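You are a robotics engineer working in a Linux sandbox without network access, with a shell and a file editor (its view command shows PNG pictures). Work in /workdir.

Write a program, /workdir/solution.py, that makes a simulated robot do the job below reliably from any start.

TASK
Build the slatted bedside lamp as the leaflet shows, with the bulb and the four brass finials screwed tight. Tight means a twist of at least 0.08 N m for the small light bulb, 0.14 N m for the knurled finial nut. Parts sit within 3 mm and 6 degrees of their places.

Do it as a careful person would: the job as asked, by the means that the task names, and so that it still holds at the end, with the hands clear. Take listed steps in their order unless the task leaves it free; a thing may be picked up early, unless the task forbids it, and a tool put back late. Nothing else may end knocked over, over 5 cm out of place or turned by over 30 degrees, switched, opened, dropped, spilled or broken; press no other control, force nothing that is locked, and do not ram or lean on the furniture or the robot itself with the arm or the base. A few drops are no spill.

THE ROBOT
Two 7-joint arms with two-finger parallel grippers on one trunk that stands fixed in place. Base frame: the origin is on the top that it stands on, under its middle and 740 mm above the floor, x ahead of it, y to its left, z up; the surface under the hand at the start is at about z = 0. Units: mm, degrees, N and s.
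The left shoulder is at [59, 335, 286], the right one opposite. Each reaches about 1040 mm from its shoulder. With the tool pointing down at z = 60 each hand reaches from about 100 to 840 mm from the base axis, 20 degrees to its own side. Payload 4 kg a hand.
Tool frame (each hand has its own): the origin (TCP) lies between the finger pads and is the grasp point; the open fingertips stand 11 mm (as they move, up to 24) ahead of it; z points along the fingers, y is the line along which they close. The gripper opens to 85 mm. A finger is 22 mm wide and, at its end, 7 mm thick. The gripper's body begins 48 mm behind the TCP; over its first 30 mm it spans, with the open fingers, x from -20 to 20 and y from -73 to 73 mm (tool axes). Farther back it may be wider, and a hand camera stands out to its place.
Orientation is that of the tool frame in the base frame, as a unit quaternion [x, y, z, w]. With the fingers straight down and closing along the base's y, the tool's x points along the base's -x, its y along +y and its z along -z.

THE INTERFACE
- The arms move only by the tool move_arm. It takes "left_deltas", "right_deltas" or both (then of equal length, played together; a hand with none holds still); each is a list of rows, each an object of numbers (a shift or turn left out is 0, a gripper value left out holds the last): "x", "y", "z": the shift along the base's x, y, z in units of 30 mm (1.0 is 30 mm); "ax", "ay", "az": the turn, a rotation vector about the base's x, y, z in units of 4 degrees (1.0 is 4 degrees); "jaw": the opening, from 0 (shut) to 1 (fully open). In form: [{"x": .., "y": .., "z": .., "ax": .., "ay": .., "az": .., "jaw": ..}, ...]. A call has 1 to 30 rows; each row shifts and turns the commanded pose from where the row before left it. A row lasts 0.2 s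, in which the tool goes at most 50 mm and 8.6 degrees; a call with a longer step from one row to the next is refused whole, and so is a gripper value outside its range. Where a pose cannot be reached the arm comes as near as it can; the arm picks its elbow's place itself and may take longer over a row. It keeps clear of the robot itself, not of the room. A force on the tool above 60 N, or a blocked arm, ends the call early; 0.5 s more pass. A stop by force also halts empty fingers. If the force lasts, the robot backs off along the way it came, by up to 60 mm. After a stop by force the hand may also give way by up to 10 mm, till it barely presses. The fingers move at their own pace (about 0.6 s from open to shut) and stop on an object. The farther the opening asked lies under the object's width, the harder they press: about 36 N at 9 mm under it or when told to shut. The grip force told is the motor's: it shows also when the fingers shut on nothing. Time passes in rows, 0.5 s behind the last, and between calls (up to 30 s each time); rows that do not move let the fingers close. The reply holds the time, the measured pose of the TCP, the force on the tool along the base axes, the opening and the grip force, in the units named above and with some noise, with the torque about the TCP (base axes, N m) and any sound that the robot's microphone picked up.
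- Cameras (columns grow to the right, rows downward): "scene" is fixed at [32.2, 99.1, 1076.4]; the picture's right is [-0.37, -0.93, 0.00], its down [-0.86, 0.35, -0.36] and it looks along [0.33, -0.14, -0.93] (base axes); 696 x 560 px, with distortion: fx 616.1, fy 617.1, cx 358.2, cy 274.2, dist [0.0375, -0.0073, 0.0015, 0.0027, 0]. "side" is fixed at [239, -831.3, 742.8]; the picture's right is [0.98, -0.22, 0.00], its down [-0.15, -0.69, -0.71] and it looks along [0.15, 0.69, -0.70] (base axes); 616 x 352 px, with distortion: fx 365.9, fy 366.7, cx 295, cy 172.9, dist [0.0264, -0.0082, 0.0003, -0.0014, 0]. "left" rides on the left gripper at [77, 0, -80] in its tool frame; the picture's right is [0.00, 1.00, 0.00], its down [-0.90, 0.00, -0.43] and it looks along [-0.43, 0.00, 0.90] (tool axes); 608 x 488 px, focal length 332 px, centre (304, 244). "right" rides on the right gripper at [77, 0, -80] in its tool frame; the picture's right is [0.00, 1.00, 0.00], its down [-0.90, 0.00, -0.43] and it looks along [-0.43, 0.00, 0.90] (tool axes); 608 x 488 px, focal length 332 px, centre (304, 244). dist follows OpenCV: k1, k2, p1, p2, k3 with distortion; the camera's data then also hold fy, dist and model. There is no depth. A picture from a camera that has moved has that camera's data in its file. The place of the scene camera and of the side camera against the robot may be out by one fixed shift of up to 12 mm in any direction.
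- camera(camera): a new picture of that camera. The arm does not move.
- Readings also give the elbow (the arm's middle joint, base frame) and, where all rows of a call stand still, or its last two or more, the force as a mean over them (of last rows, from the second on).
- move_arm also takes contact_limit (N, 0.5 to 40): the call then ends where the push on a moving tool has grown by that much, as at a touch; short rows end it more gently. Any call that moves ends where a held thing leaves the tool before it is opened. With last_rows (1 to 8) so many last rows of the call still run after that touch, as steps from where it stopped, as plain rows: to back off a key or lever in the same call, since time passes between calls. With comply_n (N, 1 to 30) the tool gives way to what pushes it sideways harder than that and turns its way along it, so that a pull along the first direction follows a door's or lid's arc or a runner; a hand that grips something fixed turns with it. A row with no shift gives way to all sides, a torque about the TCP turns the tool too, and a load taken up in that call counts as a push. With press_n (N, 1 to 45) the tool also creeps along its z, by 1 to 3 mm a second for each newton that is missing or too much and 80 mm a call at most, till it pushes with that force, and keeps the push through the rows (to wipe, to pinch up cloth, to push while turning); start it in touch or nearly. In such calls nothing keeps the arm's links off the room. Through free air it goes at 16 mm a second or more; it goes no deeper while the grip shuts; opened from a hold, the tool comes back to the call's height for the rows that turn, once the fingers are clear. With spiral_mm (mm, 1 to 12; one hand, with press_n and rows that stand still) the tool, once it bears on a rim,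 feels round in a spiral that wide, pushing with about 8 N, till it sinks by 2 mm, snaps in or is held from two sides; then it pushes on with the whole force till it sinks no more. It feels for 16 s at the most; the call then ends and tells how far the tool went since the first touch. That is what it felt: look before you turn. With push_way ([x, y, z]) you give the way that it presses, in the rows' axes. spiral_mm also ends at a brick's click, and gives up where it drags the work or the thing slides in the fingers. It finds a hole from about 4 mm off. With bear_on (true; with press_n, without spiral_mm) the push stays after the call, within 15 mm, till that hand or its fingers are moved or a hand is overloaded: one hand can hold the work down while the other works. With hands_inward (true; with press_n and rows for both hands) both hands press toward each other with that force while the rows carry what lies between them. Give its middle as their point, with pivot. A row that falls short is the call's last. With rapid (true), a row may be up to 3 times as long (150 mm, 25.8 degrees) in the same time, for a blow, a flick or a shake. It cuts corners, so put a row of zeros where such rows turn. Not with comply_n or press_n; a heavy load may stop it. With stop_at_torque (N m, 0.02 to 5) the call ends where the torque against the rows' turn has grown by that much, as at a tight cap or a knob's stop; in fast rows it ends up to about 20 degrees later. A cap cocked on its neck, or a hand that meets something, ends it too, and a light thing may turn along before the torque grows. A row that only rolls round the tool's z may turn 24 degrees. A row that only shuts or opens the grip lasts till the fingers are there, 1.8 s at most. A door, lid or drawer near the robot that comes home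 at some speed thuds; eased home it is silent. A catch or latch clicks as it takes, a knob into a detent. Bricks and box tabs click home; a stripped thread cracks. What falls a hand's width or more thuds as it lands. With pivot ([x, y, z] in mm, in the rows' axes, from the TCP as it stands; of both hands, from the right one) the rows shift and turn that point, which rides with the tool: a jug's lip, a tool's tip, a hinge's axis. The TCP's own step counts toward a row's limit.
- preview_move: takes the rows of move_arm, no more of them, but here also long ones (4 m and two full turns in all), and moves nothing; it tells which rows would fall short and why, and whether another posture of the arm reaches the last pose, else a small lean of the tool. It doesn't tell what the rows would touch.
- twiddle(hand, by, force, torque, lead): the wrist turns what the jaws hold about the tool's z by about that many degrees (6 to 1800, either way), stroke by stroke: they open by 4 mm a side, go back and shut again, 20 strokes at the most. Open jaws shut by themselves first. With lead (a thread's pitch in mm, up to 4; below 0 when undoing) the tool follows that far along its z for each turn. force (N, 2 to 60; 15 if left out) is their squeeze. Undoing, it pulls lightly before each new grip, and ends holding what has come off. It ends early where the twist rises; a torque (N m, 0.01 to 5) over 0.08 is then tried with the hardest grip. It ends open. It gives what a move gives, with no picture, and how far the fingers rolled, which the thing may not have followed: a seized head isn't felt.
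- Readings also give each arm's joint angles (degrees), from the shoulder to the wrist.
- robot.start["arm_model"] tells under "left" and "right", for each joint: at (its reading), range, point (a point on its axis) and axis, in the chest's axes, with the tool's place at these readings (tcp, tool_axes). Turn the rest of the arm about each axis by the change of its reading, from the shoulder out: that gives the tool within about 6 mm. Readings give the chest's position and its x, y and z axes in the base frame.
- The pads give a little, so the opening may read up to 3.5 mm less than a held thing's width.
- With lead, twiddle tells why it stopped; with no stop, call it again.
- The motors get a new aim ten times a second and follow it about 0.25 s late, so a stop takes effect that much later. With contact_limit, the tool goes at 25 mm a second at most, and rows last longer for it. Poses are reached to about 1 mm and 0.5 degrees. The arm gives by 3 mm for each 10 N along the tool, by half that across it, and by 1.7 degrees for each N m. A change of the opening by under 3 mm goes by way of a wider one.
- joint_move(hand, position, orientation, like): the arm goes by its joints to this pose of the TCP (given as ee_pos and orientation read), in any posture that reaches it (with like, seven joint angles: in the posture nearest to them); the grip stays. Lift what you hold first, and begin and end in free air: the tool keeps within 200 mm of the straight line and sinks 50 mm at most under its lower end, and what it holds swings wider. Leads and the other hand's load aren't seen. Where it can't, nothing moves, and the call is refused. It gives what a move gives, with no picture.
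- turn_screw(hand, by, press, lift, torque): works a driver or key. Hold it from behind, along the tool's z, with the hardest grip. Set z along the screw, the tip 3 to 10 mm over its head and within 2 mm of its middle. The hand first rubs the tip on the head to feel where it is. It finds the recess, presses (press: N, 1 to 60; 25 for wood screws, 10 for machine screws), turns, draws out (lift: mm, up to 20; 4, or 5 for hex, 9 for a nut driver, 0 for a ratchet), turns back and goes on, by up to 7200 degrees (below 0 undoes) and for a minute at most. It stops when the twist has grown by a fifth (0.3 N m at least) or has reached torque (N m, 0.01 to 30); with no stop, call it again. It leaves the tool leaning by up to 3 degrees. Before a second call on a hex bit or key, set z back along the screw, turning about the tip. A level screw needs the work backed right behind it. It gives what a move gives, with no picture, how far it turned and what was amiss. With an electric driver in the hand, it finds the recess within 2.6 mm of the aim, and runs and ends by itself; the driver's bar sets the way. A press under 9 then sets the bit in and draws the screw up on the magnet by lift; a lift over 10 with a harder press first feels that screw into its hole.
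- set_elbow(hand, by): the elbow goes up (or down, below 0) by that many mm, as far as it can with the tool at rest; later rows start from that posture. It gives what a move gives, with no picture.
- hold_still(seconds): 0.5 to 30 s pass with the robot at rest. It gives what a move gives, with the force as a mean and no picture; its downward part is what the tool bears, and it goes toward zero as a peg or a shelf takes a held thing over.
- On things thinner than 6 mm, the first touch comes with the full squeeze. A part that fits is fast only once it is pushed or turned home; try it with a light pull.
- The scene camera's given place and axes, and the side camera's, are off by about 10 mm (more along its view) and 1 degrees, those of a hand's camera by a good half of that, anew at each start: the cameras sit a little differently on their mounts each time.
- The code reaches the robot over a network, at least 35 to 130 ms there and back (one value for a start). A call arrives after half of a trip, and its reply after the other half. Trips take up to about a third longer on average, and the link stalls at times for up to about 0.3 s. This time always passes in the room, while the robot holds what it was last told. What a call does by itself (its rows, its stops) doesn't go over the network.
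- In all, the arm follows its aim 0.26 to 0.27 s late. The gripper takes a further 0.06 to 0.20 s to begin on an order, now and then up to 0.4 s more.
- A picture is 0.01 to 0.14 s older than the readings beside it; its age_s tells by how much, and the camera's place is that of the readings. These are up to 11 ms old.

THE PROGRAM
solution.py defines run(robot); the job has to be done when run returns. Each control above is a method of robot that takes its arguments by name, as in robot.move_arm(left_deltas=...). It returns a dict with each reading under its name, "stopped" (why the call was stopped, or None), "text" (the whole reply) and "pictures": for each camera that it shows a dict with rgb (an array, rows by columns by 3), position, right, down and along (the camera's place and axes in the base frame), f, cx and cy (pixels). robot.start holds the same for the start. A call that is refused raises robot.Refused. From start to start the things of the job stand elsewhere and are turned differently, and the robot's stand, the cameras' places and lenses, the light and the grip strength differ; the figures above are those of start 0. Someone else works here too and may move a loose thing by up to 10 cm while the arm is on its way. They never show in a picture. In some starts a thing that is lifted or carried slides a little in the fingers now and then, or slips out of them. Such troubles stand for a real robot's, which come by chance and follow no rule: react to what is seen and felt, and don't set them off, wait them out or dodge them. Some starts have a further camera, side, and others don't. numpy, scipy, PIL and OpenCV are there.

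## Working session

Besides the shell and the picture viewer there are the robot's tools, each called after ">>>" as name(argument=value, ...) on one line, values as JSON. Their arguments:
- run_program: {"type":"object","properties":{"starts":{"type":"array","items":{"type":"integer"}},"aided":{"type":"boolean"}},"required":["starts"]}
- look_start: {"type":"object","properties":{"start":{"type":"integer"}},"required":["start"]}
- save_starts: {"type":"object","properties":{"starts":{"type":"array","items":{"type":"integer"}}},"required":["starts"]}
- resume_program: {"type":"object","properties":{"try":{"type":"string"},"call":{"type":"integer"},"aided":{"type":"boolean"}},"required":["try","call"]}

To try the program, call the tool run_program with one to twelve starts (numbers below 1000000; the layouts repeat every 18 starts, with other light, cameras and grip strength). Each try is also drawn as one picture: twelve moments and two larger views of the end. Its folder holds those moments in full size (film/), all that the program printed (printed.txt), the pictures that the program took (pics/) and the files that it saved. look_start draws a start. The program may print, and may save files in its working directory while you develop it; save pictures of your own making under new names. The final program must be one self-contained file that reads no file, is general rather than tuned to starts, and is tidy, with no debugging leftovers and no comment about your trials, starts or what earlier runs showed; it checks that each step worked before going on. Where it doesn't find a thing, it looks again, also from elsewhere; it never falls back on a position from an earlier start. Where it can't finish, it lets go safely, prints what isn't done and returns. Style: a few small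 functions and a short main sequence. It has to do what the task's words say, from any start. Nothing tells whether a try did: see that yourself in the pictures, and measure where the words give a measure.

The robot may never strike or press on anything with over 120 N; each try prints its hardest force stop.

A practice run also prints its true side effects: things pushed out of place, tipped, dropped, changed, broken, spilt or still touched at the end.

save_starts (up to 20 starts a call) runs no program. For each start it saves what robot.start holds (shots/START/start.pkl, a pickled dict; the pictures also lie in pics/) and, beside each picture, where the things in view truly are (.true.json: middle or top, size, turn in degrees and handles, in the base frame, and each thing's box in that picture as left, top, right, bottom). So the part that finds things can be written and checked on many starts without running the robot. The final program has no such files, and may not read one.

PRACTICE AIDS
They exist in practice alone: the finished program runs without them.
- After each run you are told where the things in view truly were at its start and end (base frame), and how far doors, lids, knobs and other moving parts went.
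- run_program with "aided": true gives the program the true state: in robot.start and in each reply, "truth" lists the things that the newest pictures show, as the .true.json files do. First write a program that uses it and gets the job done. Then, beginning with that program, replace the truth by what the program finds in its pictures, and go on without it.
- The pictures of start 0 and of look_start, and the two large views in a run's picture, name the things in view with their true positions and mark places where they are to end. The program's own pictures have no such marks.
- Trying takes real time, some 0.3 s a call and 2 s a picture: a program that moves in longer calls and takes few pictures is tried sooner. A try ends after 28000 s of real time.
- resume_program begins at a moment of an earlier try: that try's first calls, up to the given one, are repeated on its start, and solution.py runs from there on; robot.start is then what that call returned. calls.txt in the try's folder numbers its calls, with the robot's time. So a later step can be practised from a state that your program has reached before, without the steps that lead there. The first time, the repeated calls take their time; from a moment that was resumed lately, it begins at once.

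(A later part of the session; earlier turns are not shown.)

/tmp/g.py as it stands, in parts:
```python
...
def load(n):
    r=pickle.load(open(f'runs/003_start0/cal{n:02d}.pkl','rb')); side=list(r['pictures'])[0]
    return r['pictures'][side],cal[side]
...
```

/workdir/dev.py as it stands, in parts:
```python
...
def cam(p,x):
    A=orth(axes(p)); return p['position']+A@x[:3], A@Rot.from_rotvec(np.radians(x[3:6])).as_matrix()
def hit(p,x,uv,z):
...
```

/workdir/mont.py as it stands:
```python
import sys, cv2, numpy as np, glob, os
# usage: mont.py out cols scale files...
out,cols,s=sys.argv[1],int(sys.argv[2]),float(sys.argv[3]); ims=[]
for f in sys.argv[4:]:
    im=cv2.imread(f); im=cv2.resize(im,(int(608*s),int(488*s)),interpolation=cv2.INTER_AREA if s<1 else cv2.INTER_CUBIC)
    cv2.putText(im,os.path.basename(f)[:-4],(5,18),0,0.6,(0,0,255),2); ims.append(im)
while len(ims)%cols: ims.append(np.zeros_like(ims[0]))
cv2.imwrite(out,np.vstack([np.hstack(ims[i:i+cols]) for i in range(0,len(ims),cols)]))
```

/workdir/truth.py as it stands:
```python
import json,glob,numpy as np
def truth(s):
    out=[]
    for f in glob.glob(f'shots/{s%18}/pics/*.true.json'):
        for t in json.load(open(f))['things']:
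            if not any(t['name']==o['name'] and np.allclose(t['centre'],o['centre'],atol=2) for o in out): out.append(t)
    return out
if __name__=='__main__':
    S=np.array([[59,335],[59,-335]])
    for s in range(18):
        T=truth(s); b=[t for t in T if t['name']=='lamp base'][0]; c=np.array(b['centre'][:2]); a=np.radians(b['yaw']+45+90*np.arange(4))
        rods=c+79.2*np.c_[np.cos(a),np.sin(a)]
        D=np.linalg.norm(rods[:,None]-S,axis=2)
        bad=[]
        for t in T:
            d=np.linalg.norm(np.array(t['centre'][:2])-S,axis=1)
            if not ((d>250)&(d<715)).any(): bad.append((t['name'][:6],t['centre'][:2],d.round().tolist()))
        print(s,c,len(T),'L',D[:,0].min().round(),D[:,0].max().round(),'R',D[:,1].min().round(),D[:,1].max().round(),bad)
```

View /workdir/v/a.png

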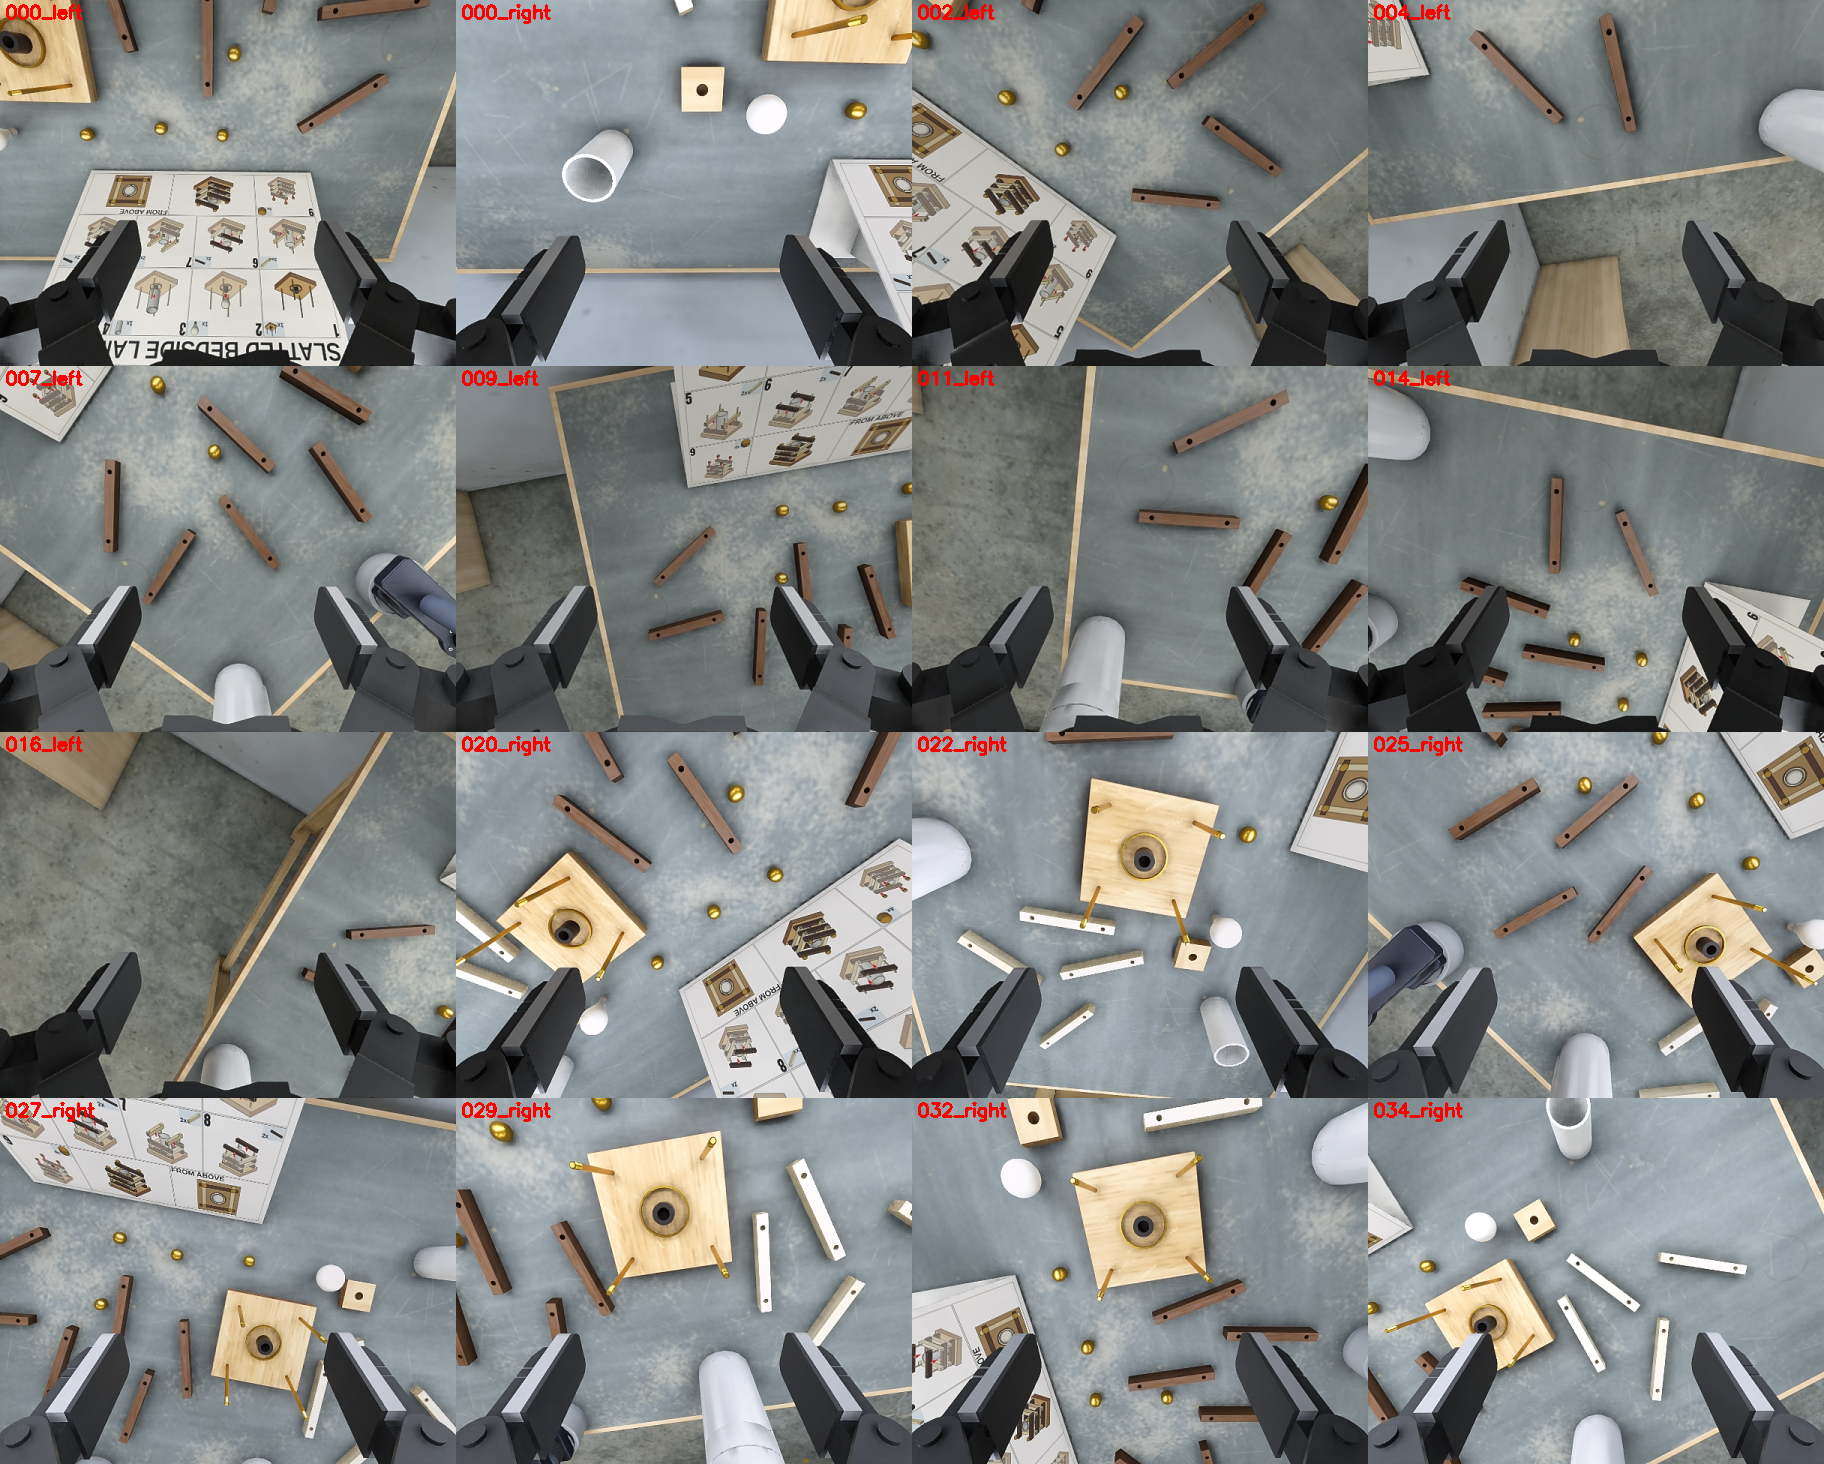

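```bash
cd /workdir && python mont.py v/a.png 3 1 runs/009_start0/pics/{194,196,199,202,206,219}_right.png runs/004_start0/pics/{012,014}_right.png runs/005_start0/pics/040_right.png
```

```text
(no output)
```

View /workdir/v/a.png

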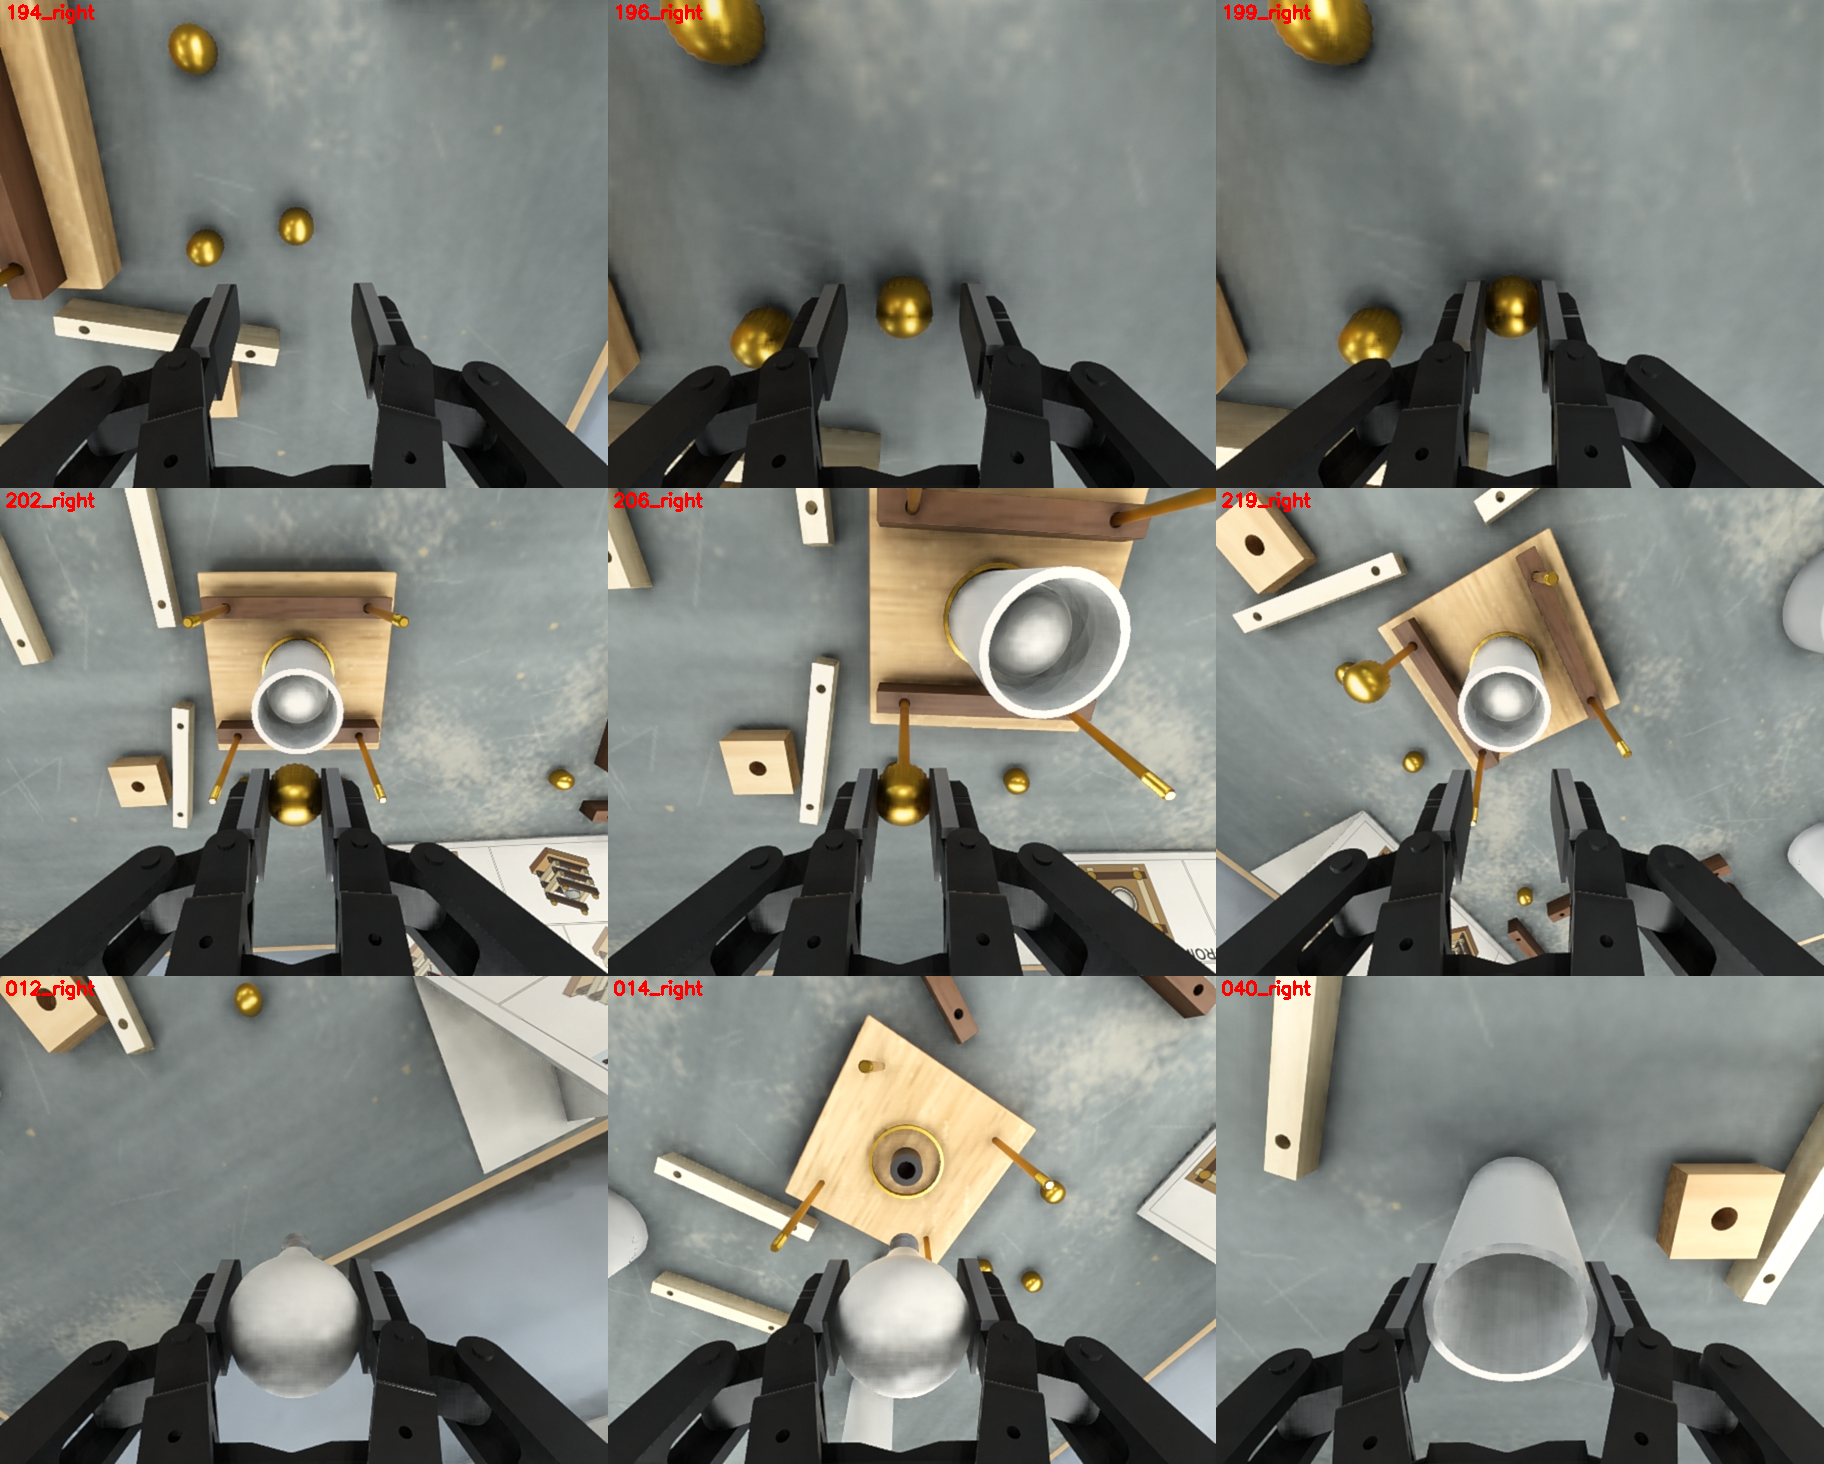

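```bash
cd /workdir && cat > vis.py <<'EOF'
import itertools
import cv2
import numpy as np
from scipy.optimize import least_squares
from scipy.spatial import ConvexHull
from scipy.spatial.transform import Rotation as Rot

def wrap(angle, period=360):
    return (angle + period / 2) % period - period / 2
def bearing(v):
    return np.degrees(np.arctan2(v[1], v[0]))
def spin(yaw):
    return Rot.from_euler("z", yaw, degrees=True)
def norm(v):
    return np.linalg.norm(v, axis=-1)

class Pose:
    def __init__(self, pos=(0, 0, 0), rot=Rot.identity()):
        self.pos, self.rot = np.array(pos, float), rot
    def __call__(self, points):
        return self.rot.apply(np.array(points, float)) + self.pos
    def __mul__(self, other):
        return Pose(self(other.pos), self.rot * other.rot)
    def inv(self):
        return Pose(-self.rot.inv().apply(self.pos), self.rot.inv())
def twist(v):
    return Pose(v[:3], Rot.from_rotvec(v[3:], degrees=True))

class View:
    def __init__(self, picture, mount=np.zeros(6)):
        self.picture = picture
        self.given = Pose(picture["position"], Rot.from_matrix(np.column_stack([picture[k] for k in ("right", "down", "along")])))
        self.camera = self.given * twist(mount)
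        self.centre, self.f = np.array([picture["cx"], picture["cy"]]), picture["f"]
        self.rgb = cv2.GaussianBlur(picture["rgb"].astype(np.float32), (0, 0), 0.7)
    def project(self, points):
        q = self.camera.inv()(points)
        return q[..., :2] / np.maximum(q[..., 2:], 1) * self.f + self.centre
    def hit(self, pixels, z):
        pixels = np.reshape(pixels, (-1, 2))
        rays = self.camera.rot.apply(np.c_[(pixels - self.centre) / self.f, np.ones(len(pixels))])
        return self.camera.pos + rays * (z - self.camera.pos[2]) / np.minimum(rays[:, 2:], -1e-3)
    def sample(self, pixels, image=None):
        grid = np.atleast_2d(pixels[..., 0]).astype(np.float32), np.atleast_2d(pixels[..., 1]).astype(np.float32)
        return cv2.remap(self.rgb if image is None else image, *grid, cv2.INTER_CUBIC, borderMode=cv2.BORDER_REPLICATE)

def holes(view):
    grey = view.rgb.mean(2)
    size = int(12 * view.f / (view.camera.pos[2] - 22)) | 1
    dark = 1 - grey / (5 + cv2.morphologyEx(grey, cv2.MORPH_CLOSE, cv2.getStructuringElement(cv2.MORPH_ELLIPSE, (size, size))))
    count, labels, stats, _ = cv2.connectedComponentsWithStats((dark > 0.3).astype(np.uint8))
    found = []
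    for i in range(1, count):
        x, y, w, h, area = stats[i]
        if area > max(5,0.55 * w * h) and max(w, h) < min(size, 2.5 * min(w, h)) and min(x, y) > 1 and x+w<grey.shape[1]-1 and y+h<grey.shape[0]-1:
            window = np.s_[y - 1:y + h + 1, x - 1:x + w + 1]
            m = cv2.moments(np.clip(dark[window] - 0.15, 0, 0.4) * cv2.dilate((labels[window] == i).astype(np.uint8), None))
            found.append((x - 1 + m["m10"] / m["m00"], y - 1 + m["m01"] / m["m00"]))
    return np.reshape(found, (-1, 2))

def hole_pairs(view, slack):
    pixels = holes(view)
    points = view.hit(pixels, 21.5)
    for i, j in itertools.combinations(range(len(points)), 2):
        if abs(norm(points[i] - points[j]) - 112) < slack:
            line = np.linspace(points[i], points[j], 24)[3:-3]
            side = np.cross(points[i] - points[j], [0, 0, 0.2])
            top, left, right = (np.log(view.sample(view.project(line + k * side))[0] + 10) for k in (0, 1, -1))
            if np.percentile(norm(top - np.median(top, 0)), 80) < 0.2 and min(np.median(norm(top - left)), np.median(norm(top - right))) > 0.2:
                yield pixels[[i, j]]

def calibrate(views):
    seen = [(view, pair) for view in views for pair in hole_pairs(view, 8)]
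    def places(mount):
        for view in views:
            view.camera = view.given * twist(mount)
        return np.array([view.hit(pair, 21.5)[:, :2] for view, pair in seen])
    mount = np.zeros(6)
    for gate in (30, 12, 3):
        ends = places(mount).reshape(-1, 2)
        middles = np.repeat(ends.reshape(-1, 2, 2).mean(1), 2, axis=0)
        i, j = np.nonzero(np.triu((norm(ends[:, None] - ends) < gate) & (norm(middles[:, None] - middles) < gate), 1))
        def errors(mount):
            p = places(mount)
            ends = p.reshape(-1, 2)
            return np.r_[(ends[i] - ends[j]).ravel(), norm(p[:, 0] - p[:, 1]) - 112, mount / [50, 50, 50, 5, 5, 5]]
        s = least_squares(errors, mount, loss="cauchy", f_scale=gate / 6)
        mount=s.x
    places(mount)
    cov=np.linalg.inv(s.jac.T@s.jac)
    return mount, len(seen), len(i), np.median(np.abs(s.fun)), np.sqrt(np.diag(cov))*0.3
EOF
cat > t1.py <<'EOF'
from vis import *
import glob,json,sys,time
np.set_printoptions(precision=2,suppress=True,linewidth=170)
def loadpic(f):
    p=json.load(open(f[:-4]+'.json')); p={k:np.array(v) if isinstance(v,list) else v for k,v in p.items()}; p['rgb']=cv2.imread(f)[:,:,::-1].copy(); return p
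if __name__=='__main__':
  for d in sorted(glob.glob('runs/01[01]_*')):
    for side in('left','right'):
        V=[View(loadpic(f)) for f in sorted(glob.glob(f'{d}/pics/*{side}.png'))]
        t=time.time(); print(d[5:],side[0],*calibrate(V),round(time.time()-t,1))
EOF
cat runs/011_start17/pics/020_right.json; python t1.py
```

```text
{"position": [346.0, -46.0, 393.0], "right": [0.6425, 0.7662, -0.0013], "down": [0.7176, -0.6012, 0.3516], "along": [0.2685, -0.2269, -0.9361], "f": 332.2, "cx": 304.0, "cy": 244.0, "age_s": 0.066}010_start1 l [ -1.54  -6.81 -10.79   0.3    0.01   0.01] 43 154 0.14208152917728967 [0.1  0.1  0.05 0.01 0.01 0.01] 0.3
010_start1 r [ -0.15  -5.92 -11.34  -0.06  -0.55  -0.18] 25 74 0.11293817501996273 [0.14 0.13 0.08 0.02 0.02 0.02] 0.2
010_start2 l [-0.19  1.87 -1.49 -0.25  0.23 -0.39] 32 86 0.2386115674048952 [0.16 0.15 0.09 0.02 0.02 0.01] 0.3
010_start2 r [-9.8  -0.07  1.61 -0.4   0.36  0.1 ] 32 98 0.1479950918807802 [0.12 0.12 0.07 0.02 0.01 0.01] 0.2
010_start5 l [0.16 6.67 1.5  0.66 0.21 0.44] 36 138 0.11016484635011636 [0.08 0.09 0.06 0.01 0.01 0.01] 0.3
010_start5 r [ 2.86 -3.23 -6.48  0.51 -0.03  0.09] 33 114 0.13705176827392052 [0.1  0.12 0.07 0.02 0.01 0.01] 0.2
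011_start10 l [ 4.39 -0.94 -7.77  0.03 -0.05 -0.18] 34 172 0.22926657935579442 [0.11 0.14 0.07 0.02 0.01 0.01] 0.2
011_start10 r [ 3.51  1.01  6.69  0.28  0.71 -0.04] 26 90 0.24926830947357814 [0.19 0.19 0.11 0.02 0.02 0.01] 0.2
011_start12 l [-0.78  0.95 -1.74  0.27 -0.05  0.53] 35 124 0.13350567815203362 [0.15 0.14 0.07 0.02 0.02 0.01] 0.2
011_start12 r [ 3.5  -7.49  0.99 -0.06 -0.12  0.12] 35 140 0.17231862153249722 [0.1  0.11 0.07 0.01 0.01 0.01] 0.2
011_start14 l [ 3.07 -1.05 -1.9  -0.28 -0.4   0.12] 36 140 0.23372130961469395 [0.15 0.16 0.08 0.02 0.02 0.01] 0.2
011_start14 r [-1.15 -4.72 -1.85 -0.39 -0.07 -0.4 ] 24 124 0.09308356195103329 [0.11 0.17 0.07 0.02 0.01 0.01] 0.2
011_start17 l [ 0.79  5.53 -5.49  0.08 -0.15 -0.22] 28 106 0.12467119570295182 [0.11 0.14 0.07 0.02 0.01 0.01] 0.2
011_start17 r [ 0.16  0.03  8.09 -0.66  0.26  0.25] 22 50 0.24219753774070796 [0.25 0.24 0.17 0.03 0.03 0.02] 0.2
011_start21 l [-1.67 -0.11  0.31 -0.08 -0.52 -0.4 ] 24 94 0.1437619456701853 [0.14 0.16 0.1  0.02 0.02 0.01] 0.2
011_start21 r [ 0.79 -0.91  6.97 -0.25 -0.29  0.12] 32 120 0.21969626381412155 [0.14 0.12 0.09 0.02 0.02 0.01] 0.2
011_start27 l [ 2.14  1.94  9.89  0.7  -0.34 -0.42] 37 166 0.22051969811286654 [0.13 0.11 0.07 0.01 0.02 0.01] 0.2
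011_start27 r [-3.36 -6.9  -5.45 -0.08 -0.1   0.13] 31 118 0.1383539115705048 [0.14 0.14 0.08 0.02 0.02 0.01] 0.2
011_start6 l [ 0.76 -7.01  5.18 -0.1  -0.17  0.2 ] 27 118 0.30549047474758595 [0.17 0.16 0.09 0.02 0.02 0.01] 0.2
011_start6 r [-1.89 -0.04  3.97 -0.04  0.14 -0.02] 31 100 0.23988733160165765 [0.15 0.18 0.1  0.02 0.02 0.01] 0.2
011_start7 l [ 2.99 -1.08 -6.23 -0.57  0.06 -0.37] 29 152 0.1747361604946036 [0.14 0.13 0.07 0.02 0.02 0.01] 0.2
011_start7 r [ 0.63 -5.37 -3.62 -0.03 -0.44  0.31] 28 84 0.17399337198085618 [0.17 0.18 0.11 0.02 0.02 0.01] 0.2
```

```bash
cd /workdir && for f in runs/011_start17/pics/02*.json; do head -c 60 $f; echo; done; python - <<'EOF'
import pickle
r=pickle.load(open('/workdir/runs/003_start0/cal03.pkl','rb'))
p=r['pictures']['right']; print({k:v for k,v in p.items() if k!='rgb'}); print([k for k in r])
EOF
cat > t2.py <<'EOF'
from t1 import *
from truth import truth
def feat(v):
    l=np.log(v.rgb+8); return np.dstack([l[...,1],l[...,0]-l[...,1],l[...,1]-l[...,2]])
for d in sorted(glob.glob('runs/01[01]_*')):
    T=truth(int(d.split('start')[1]))
    for side in('left','right'):
        V=[View(loadpic(f)) for f in sorted(glob.glob(f'{d}/pics/*{side}.png'))]; calibrate(V)
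        acc={}
        for v in V:
            F=feat(v); g=np.mgrid[120:500:8,-350:350:8].reshape(2,-1).T; uv=v.project(np.c_[g,np.zeros(len(g))]); uv=uv[(uv>0).all(1)&(uv<[608,280]).all(1)]
            if len(uv)<100: continue
            ref=np.median(v.sample(uv,F)[0],0); acc.setdefault('table',[]).append(ref)
            for t in T:
                c=np.array(t['centre']); n=t['name'].split()[-1] if 'slat' not in t['name'] else t['name'][:5]
                if n=='base': P=spin(t['yaw']).apply([[0,70,30],[70,0,30],[0,-70,30],[-70,0,30]])+[c[0],c[1],0]
                elif n=='bulb': P=c+[[0,0,16]]
                elif n=='nut': P=c+[[5,0,0],[-5,0,0],[0,5,0],[0,-5,0]]
                elif n=='sleeve': P=c+[[0,0,0],[0,0,-30],[0,0,20]]
                else: P=c+spin(t['yaw']).apply([[0,0,11],[30,0,11],[-30,0,11]])
                uv=v.project(P); uv=uv[(uv>0).all(1)&(uv<[608,280]).all(1)]
                if len(uv): acc.setdefault(n,[]).extend(v.sample(uv,F)[0]-ref)
        print(d[9:],side[0],' '.join(f"{k[:4]}{np.median(a,0)}" for k,a in sorted(acc.items())))
EOF
python t2.py
```

```text
{"position": [346.0, -46.0, 393.0], "right": [0.6425, 0.7662
{"position": [336.2, -204.7, 382.5], "right": [0.9855, 0.169
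{"position": [306.0, -70.7, 425.6], "right": [0.7637, -0.645
{"position": [504.7, -193.7, 480.0], "right": [0.1758, -0.98
{"position": [387.3, -311.7, 376.1], "right": [-0.1712, -0.9
{'position': array([  83.8, -105. ,  310.7]), 'right': array([-0.0014,  1.    ,  0.0031]), 'down': array([ 0.7621, -0.0009,  0.6474]), 'along': array([ 0.6474,  0.0032, -0.7621]), 'f': 332.2, 'cx': 304.0, 'cy': 244.0, 'age_s': 0.042}
['stopped', 'text', 'taken', 'pictures']
start1 l base[0.35 0.14 0.2 ] mapl[0.47 0.05 0.04] nut[0.04 0.21 0.91] tabl[ 5.03 -0.03  0.03] waln[-0.33  0.31  0.21]
start1 r base[0.37 0.14 0.2 ] bulb[0.47 0.06 0.01] mapl[0.47 0.06 0.04] nut[0.06 0.21 0.9 ] slee[-1.27 -0.02  0.01] tabl[ 5.01 -0.05 -0.03] waln[-0.22  0.26  0.17]
start2 l base[0.35 0.15 0.21] mapl[0.48 0.06 0.06] nut[0.11 0.21 0.83] slee[ 0.37  0.03 -0.  ] tabl[ 5.03 -0.03  0.01] waln[-0.33  0.31  0.22]
start2 r base[0.35 0.15 0.23] bulb[0.5  0.07 0.03] mapl[0.49 0.07 0.07] nut[0.2  0.19 0.79] slee[ 0.38  0.03 -0.01] tabl[ 5.04 -0.05 -0.01] waln[-0.25  0.29  0.19]
start5 l base[0.36 0.14 0.24] mapl[0.45 0.08 0.01] nut[0.08 0.22 0.92] slee[ 0.34  0.04 -0.  ] tabl[ 5.1  -0.08 -0.01] waln[-0.34  0.3   0.2 ]
start5 r base[0.36 0.17 0.24] bulb[0.5  0.08 0.01] mapl[0.5  0.08 0.06] nut[-0.    0.24  1.  ] slee[0.44 0.04 0.  ] tabl[ 4.98 -0.1  -0.01] waln[-0.3   0.31  0.23]
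start10 l base[0.34 0.13 0.18] bulb[ 0.48  0.03 -0.02] mapl[ 0.32  0.02 -0.02] nut[0.11 0.2  0.84] tabl[ 5.09 -0.05  0.  ] waln[-0.31  0.31  0.21]
start10 r base[0.37 0.13 0.19] bulb[ 0.45  0.03 -0.  ] mapl[0.45 0.07 0.07] nut[0.02 0.21 0.94] slee[-1.4  -0.01  0.01] tabl[ 4.99 -0.04 -0.01] waln[-0.35  0.31  0.22]
start12 l base[0.38 0.15 0.23] bulb[0.49 0.06 0.01] nut[0.28 0.18 0.76] tabl[ 5.01 -0.06 -0.01] waln[-0.3   0.31  0.22]
start12 r base[0.33 0.15 0.25] bulb[0.43 0.06 0.03] mapl[0.43 0.06 0.04] nut[0.17 0.2  0.84] slee[0.15 0.04 0.03] tabl[ 5.15 -0.06 -0.03] waln[-0.34  0.32  0.23]
start14 l base[0.38 0.14 0.19] mapl[0.49 0.08 0.05] nut[0.05 0.23 0.92] slee[ 0.34  0.04 -0.  ] tabl[ 5.07 -0.08 -0.02] waln[-0.31  0.3   0.21]
start14 r base[0.37 0.15 0.2 ] bulb[0.49 0.07 0.05] mapl[0.49 0.07 0.06] nut[0.1  0.22 0.8 ] slee[0.41 0.05 0.01] tabl[ 5.04 -0.07 -0.07] waln[-0.3   0.28  0.16]
start17 l base[0.38 0.16 0.22] nut[0.14 0.24 0.91] tabl[ 4.92 -0.06  0.  ] waln[-0.29  0.32  0.22]
start17 r base[0.33 0.14 0.2 ] bulb[0.4  0.06 0.01] mapl[0.42 0.05 0.03] nut[-0.03  0.23  1.01] slee[ 0.21  0.02 -0.01] tabl[ 5.11 -0.05 -0.02] waln[-0.32  0.31  0.22]
start21 l base[0.3  0.16 0.24] nut[0.24 0.19 0.75] tabl[ 4.83 -0.08 -0.02] waln[-0.39  0.33  0.24]
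start21 r base[0.32 0.14 0.2 ] bulb[0.4  0.07 0.03] mapl[0.38 0.08 0.03] nut[0.09 0.21 0.81] slee[-0.54  0.01  0.01] tabl[ 5.18 -0.09 -0.03] waln[-0.32  0.3   0.2 ]
start27 l base[0.37 0.09 0.19] mapl[ 0.43  0.04 -0.  ] nut[0.14 0.19 0.88] tabl[ 5.14 -0.04  0.01] waln[-0.32  0.31  0.22]
start27 r base[0.35 0.17 0.25] bulb[0.48 0.07 0.01] mapl[0.46 0.07 0.06] nut[0.16 0.21 0.87] slee[-0.42  0.02  0.01] tabl[ 5.1  -0.06 -0.01] waln[-0.32  0.31  0.22]
start6 l base[0.4  0.13 0.21] mapl[0.51 0.04 0.04] nut[0.04 0.23 1.02] tabl[ 5.01 -0.05 -0.01] waln[-0.29  0.32  0.21]
start6 r base[0.38 0.09 0.22] bulb[ 0.45  0.02 -0.01] mapl[ 0.41  0.02 -0.01] nut[0.08 0.2  0.92] slee[-0.71 -0.05 -0.13] tabl[ 5.1  -0.02  0.01] waln[-0.35  0.31  0.22]
start7 l base[0.35 0.1  0.26] mapl[0.4  0.06 0.01] nut[0.2  0.17 0.8 ] tabl[ 5.14 -0.06 -0.01] waln[-0.32  0.29  0.19]
start7 r base[0.35 0.16 0.25] bulb[0.5  0.08 0.04] mapl[0.49 0.08 0.08] nut[0.24 0.19 0.77] slee[0.19 0.04 0.02] tabl[ 5.08 -0.07 -0.04] waln[-0.31  0.31  0.21]
```

```bash
cd /workdir && cat >> vis.py <<'EOF'

def box(x, y, z0, z1):
    return np.array(list(itertools.product((-x, x), (-y, y), (z0, z1))), float)
def turned(*profile):
    angles = np.linspace(0, 2 * np.pi, 32, endpoint=False)
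    return np.array([(r * np.cos(a), r * np.sin(a), z) for r, z in profile for a in angles])
def dome(r, z, height, start=0):
    return [(r * np.cos(a), z + height * np.sin(a)) for a in np.radians(np.arange(start, 90, 10))]
RODS = np.array([[56, 56, 0], [-56, 56, 0], [-56, -56, 0], [56, -56, 0]], float)
SLAT = [box(75, 8, 0, 21.5)]
SHAPES = {
    "walnut": SLAT, "maple": SLAT,
    "nut": [turned((11, 0), *dome(11, 11, 11))],
    "bulb": [turned(*dome(22.5, 55.5, 22.5, -80)), turned((4, 0), (7, 4), (7, 20))],
    "sleeve": [turned((29, 0), (29, 104))],
    "block": [box(25, 25, 0, 30)],
    "base": [box(82, 82, 28.6, 28.6)] + [turned((3, 30), (3, 149.3), (2.1, 150.3)) + rod for rod in RODS],
}
ON_TABLE = (0, 1, 5)

def outline(view, solids):
    hulls = []
    for solid in solids:
        pixels = view.project(solid).astype(np.float32)
        order = cv2.convexHull(pixels, returnPoints=False).ravel()
        hulls.append((solid[order], pixels[order]))
    points, normals = [], []
    for corners, pixels in hulls:
        sides = np.roll(pixels, -1, 0) - pixels
        ends = np.r_[0, np.cumsum(norm(sides))]
        at = np.arange(0, ends[-1], np.clip(ends[-1] / 60, 1, max(4,ends[-1] / 400)))
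        k = np.searchsorted(ends, at, "right") - 1
        p = np.column_stack([np.interp(at, ends, np.r_[c, c[0]]) for c in corners.T])
        uv = view.project(p)
        keep = (uv > 4).all(1) & (uv < 2 * view.centre - 5).all(1)
        for solid, (_, other) in zip(solids, hulls):
            if other is not pixels:
                for i in np.nonzero(keep & (p[:, 2] < solid[:, 2].max() - 1))[0]:
                    keep[i] = cv2.pointPolygonTest(other, tuple(uv[i]), True) < -2
        points.append(p[keep])
        normals.append((sides[k, ::-1] * [1, -1] / norm(sides[k])[:, None])[keep])
    return np.vstack(points), np.vstack(normals)

def fit(view, solids, pose, free=ON_TABLE, reaches=(6, 3, 2), frame=None):
    for reach in reaches:
        points, normals = outline(view, [pose(solid) for solid in solids])
        if len(points) < 20:
            return pose, 0
        pixels = view.project(points)
        offsets = np.arange(-reach - 1, reach + 1.1, 0.25)
        profile = view.sample(pixels[:, None] + offsets[:, None] * normals[:, None])
        contrast = norm(profile[:, 8:] - profile[:, :-8])
        best = contrast.argmax(1)
        edge = (contrast.max(1) > 15) & (best > 0) & (best < contrast.shape[1] - 1)
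        if edge.sum() < 10:
            return pose, 0
        pivot = Pose(pose.pos, frame or Rot.identity())
        local, normal = pivot.inv()(points[edge]), normals[edge]
        target = pixels[edge] + offsets[best[edge] + 4, None] * normal
        def change(v):
            return pivot * twist(v @ np.eye(6)[list(free)])
        result = least_squares(lambda v: np.r_[((view.project(change(v)(local)) - target) * normal).sum(1), v / 20],
                               np.zeros(len(free)), loss="cauchy", f_scale=reach / 4, ftol=1e-3)
        pose = change(result.x) * pivot.inv() * pose
    return pose, (np.abs(result.fun[:-len(free)]) < 1).sum() / len(points)

def colours(view):
    log = np.log(view.rgb + 8)
    image = np.dstack([log[..., 1], log[..., 0] - log[..., 1], log[..., 1] - log[..., 2]])
    pixels = image[:280:3, ::3].reshape(-1, 3)
    grey = pixels[(pixels[:, 0] > 4.3) & (norm(pixels[:, 1:] - [-0.05, 0]) < 0.15)]
    light, red, yellow = np.moveaxis(image - np.median(grey if len(grey) else pixels, 0), 2, 0)
    return {"brass": yellow > 0.5, "white": (light > 0.22) & (yellow < 0.13),
            "oak": (light > 0.1) & (yellow > 0.13) & (red > 0.05), "brown": (red > 0.17) & (light < 0.05) & (yellow < 0.45)}

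def draw(view,solids,pose,im=None,s=1,col=(255,0,255)):
    if im is None: im=cv2.resize(view.picture['rgb'][:,:,::-1],None,fx=s,fy=s,interpolation=cv2.INTER_CUBIC)
    p,_=outline(view,[pose(x) for x in solids])
    for u in view.project(p): cv2.circle(im,tuple(np.round(((u+0.5)*s-0.5)*8).astype(int)),6,col,-1,cv2.LINE_AA,3)
    return im
EOF
cat > t3.py <<'EOF'
from t1 import *
import pickle
cal=pickle.load(open('cal0.pkl','rb'))['right']
ims=[]
def show(f,kind,pos,box,s,yaw=0):
    v=View(loadpic(f),cal); t=time.time(); p,q=fit(v,SHAPES[kind],Pose(pos,spin(yaw)),reaches=(10,6,3,2)); print(f,p.pos,q,time.time()-t)
    im=draw(v,SHAPES[kind],p,s=s); x,y=box; n=600//s; ims.append(im[y*s:y*s+600,x*s:x*s+600])
show('runs/009_start0/pics/196_right.png','nut',[494,-160,0],(250,260),6)
show('runs/009_start0/pics/194_right.png','nut',[494,-160,0],(250,180),6)
show('runs/004_start0/pics/008_right.png','bulb',[620,-190,0],(200,240),3)
show('runs/005_start0/pics/038_right.png','sleeve',[419,-409,0],(150,140),2)
show('runs/004_start0/pics/004_right.png','bulb',[620,-190,0],(200,100),3)
v=View(loadpic('runs/009_start0/pics/202_right.png'),cal); c=v.hit([138,298],30)[0]; c[2]=0
show('runs/009_start0/pics/202_right.png','block',c,(90,250),6,0)
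cv2.imwrite('v/a.png',np.vstack([np.hstack(ims[:3]),np.hstack(ims[3:])]))
EOF
python t3.py
```

```text
Traceback (most recent call last):
  File "/workdir/t3.py", line 8, in <module>
    show('runs/009_start0/pics/196_right.png','nut',[494,-160,0],(250,260),6)
    ~~~~^^^^^^^^^^^^^^^^^^^^^^^^^^^^^^^^^^^^^^^^^^^^^^^^^^^^^^^^^^^^^^^^^^^^^
  File "/workdir/t3.py", line 6, in show
    v=View(loadpic(f),cal); t=time.time(); p,q=fit(v,SHAPES[kind],Pose(pos,spin(yaw)),reaches=(10,6,3,2)); print(f,p.pos,q,time.time()-t)
  File "/workdir/vis.py", line 33, in __init__
    self.camera = self.given * twist(mount)
                               ~~~~~^^^^^^^
  File "/workdir/vis.py", line 27, in twist
    return Pose(v[:3], Rot.from_rotvec(v[3:], degrees=True))
                       ~~~~~~~~~~~~~~~^^^^^^^^^^^^^^^^^^^^^
  File "scipy/spatial/transform/_rotation.pyx", line 1280, in scipy.spatial.transform._rotation.Rotation.from_rotvec
ValueError: Expected `rot_vec` to have shape (3,) or (N, 3), got (5,)
```

View /workdir/v/a.png

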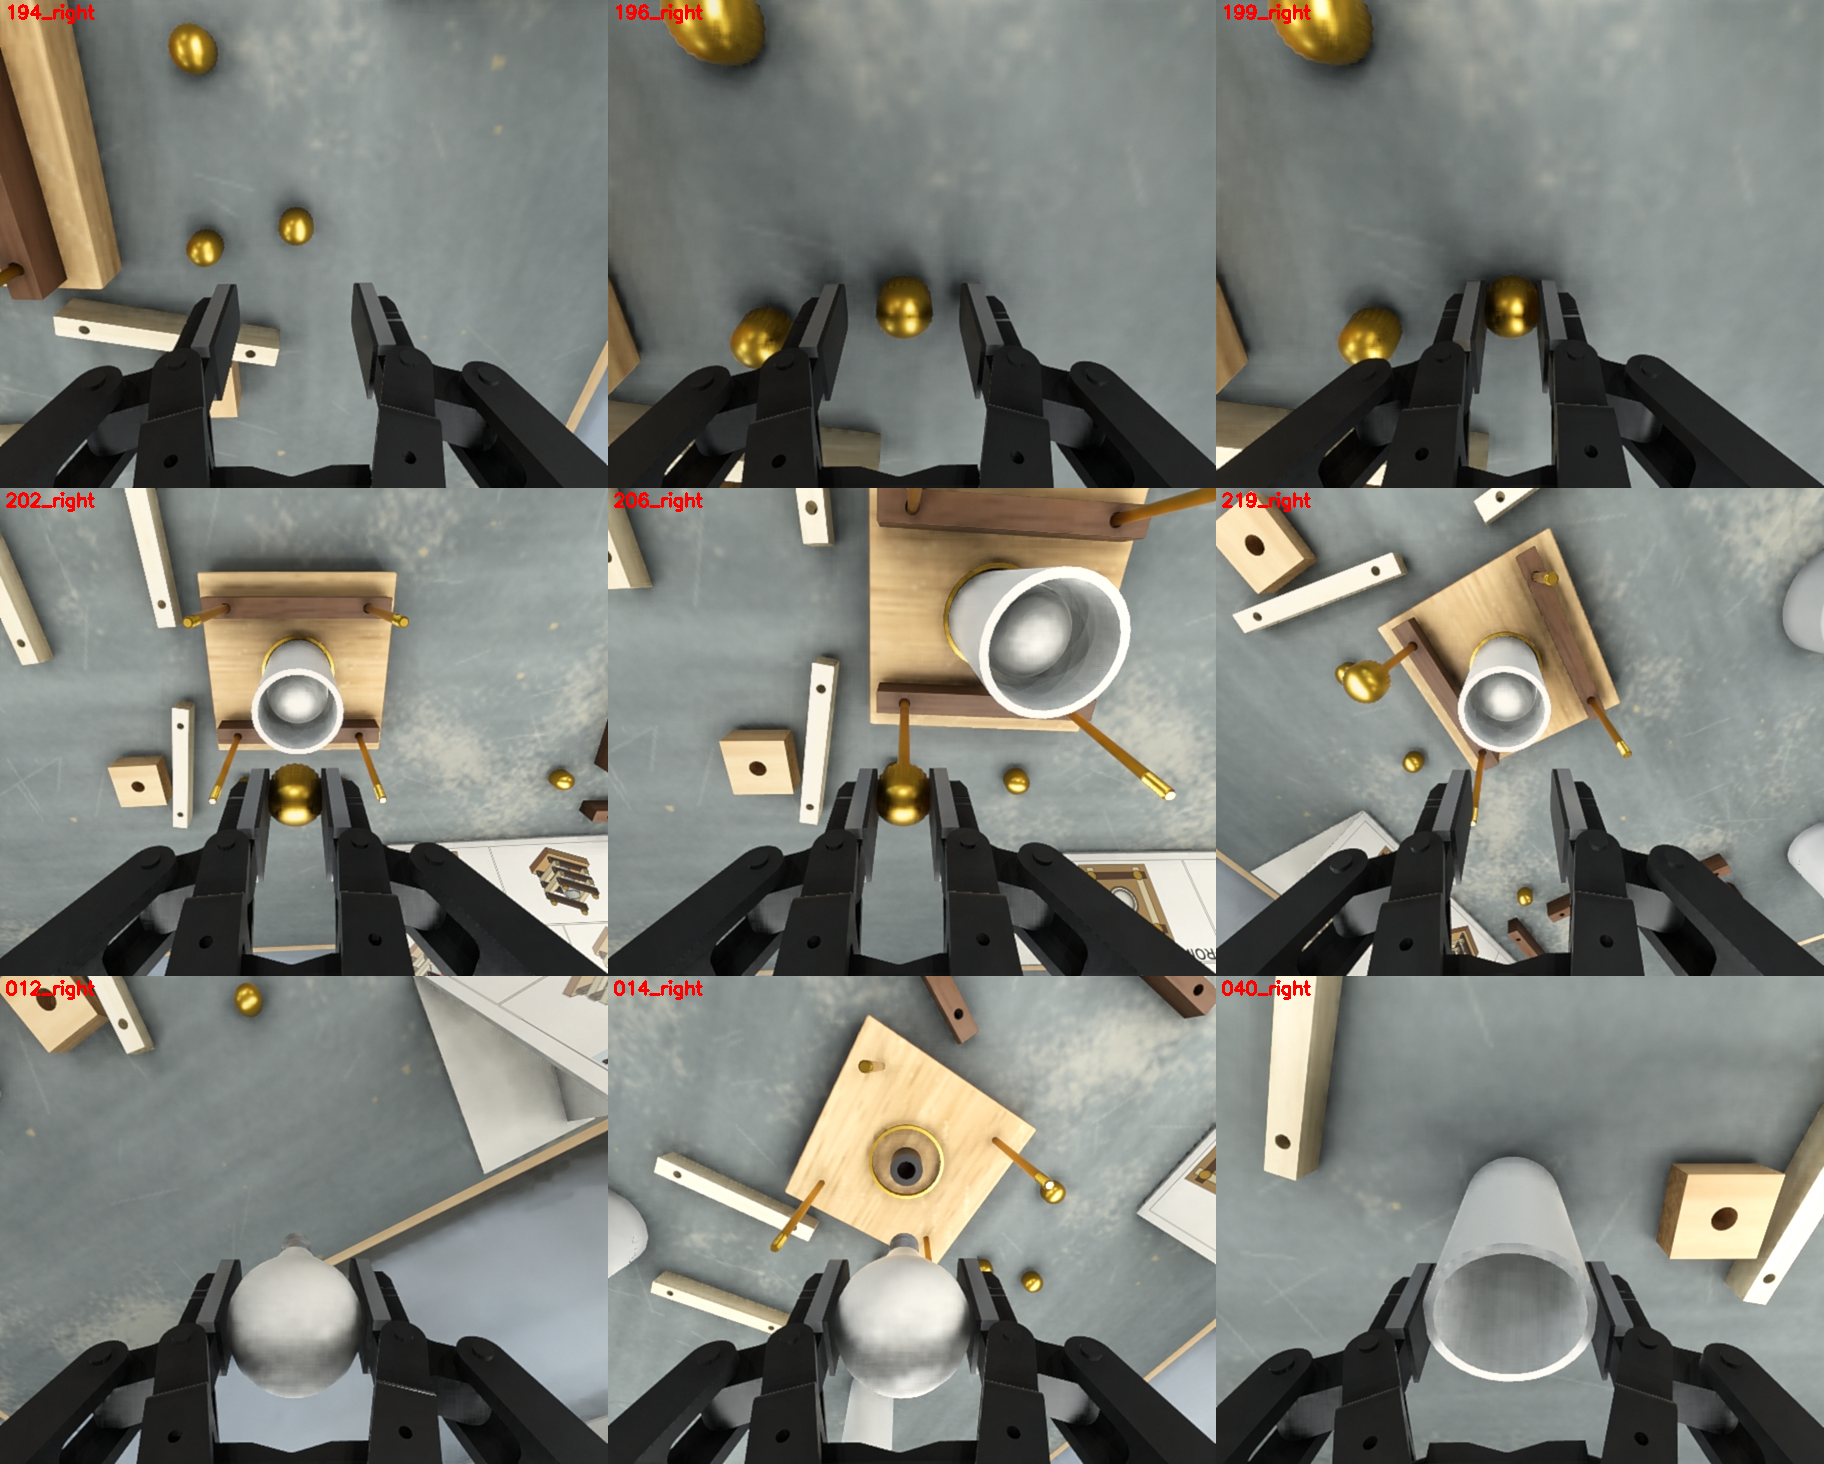

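```bash
cd /workdir && sed -i "s/\['right'\]$/['right'][:6]/" t3.py && rm v/a.png && python t3.py
```

```text
runs/009_start0/pics/196_right.png [ 493.39 -162.12    0.  ] 0.6166666666666667 0.015269041061401367
runs/009_start0/pics/194_right.png [ 493.48 -160.96    0.  ] 1.0 0.015426158905029297
runs/004_start0/pics/008_right.png [ 620.03 -190.86    0.  ] 0.7357142857142858 0.01015472412109375
runs/005_start0/pics/038_right.png [ 418.69 -408.29    0.  ] 1.0 0.010066032409667969
runs/004_start0/pics/004_right.png [ 619.96 -190.26    0.  ] 1.0 0.010564804077148438
runs/009_start0/pics/202_right.png [ 415.43 -284.97    0.  ] 0.6 0.007590532302856445
```

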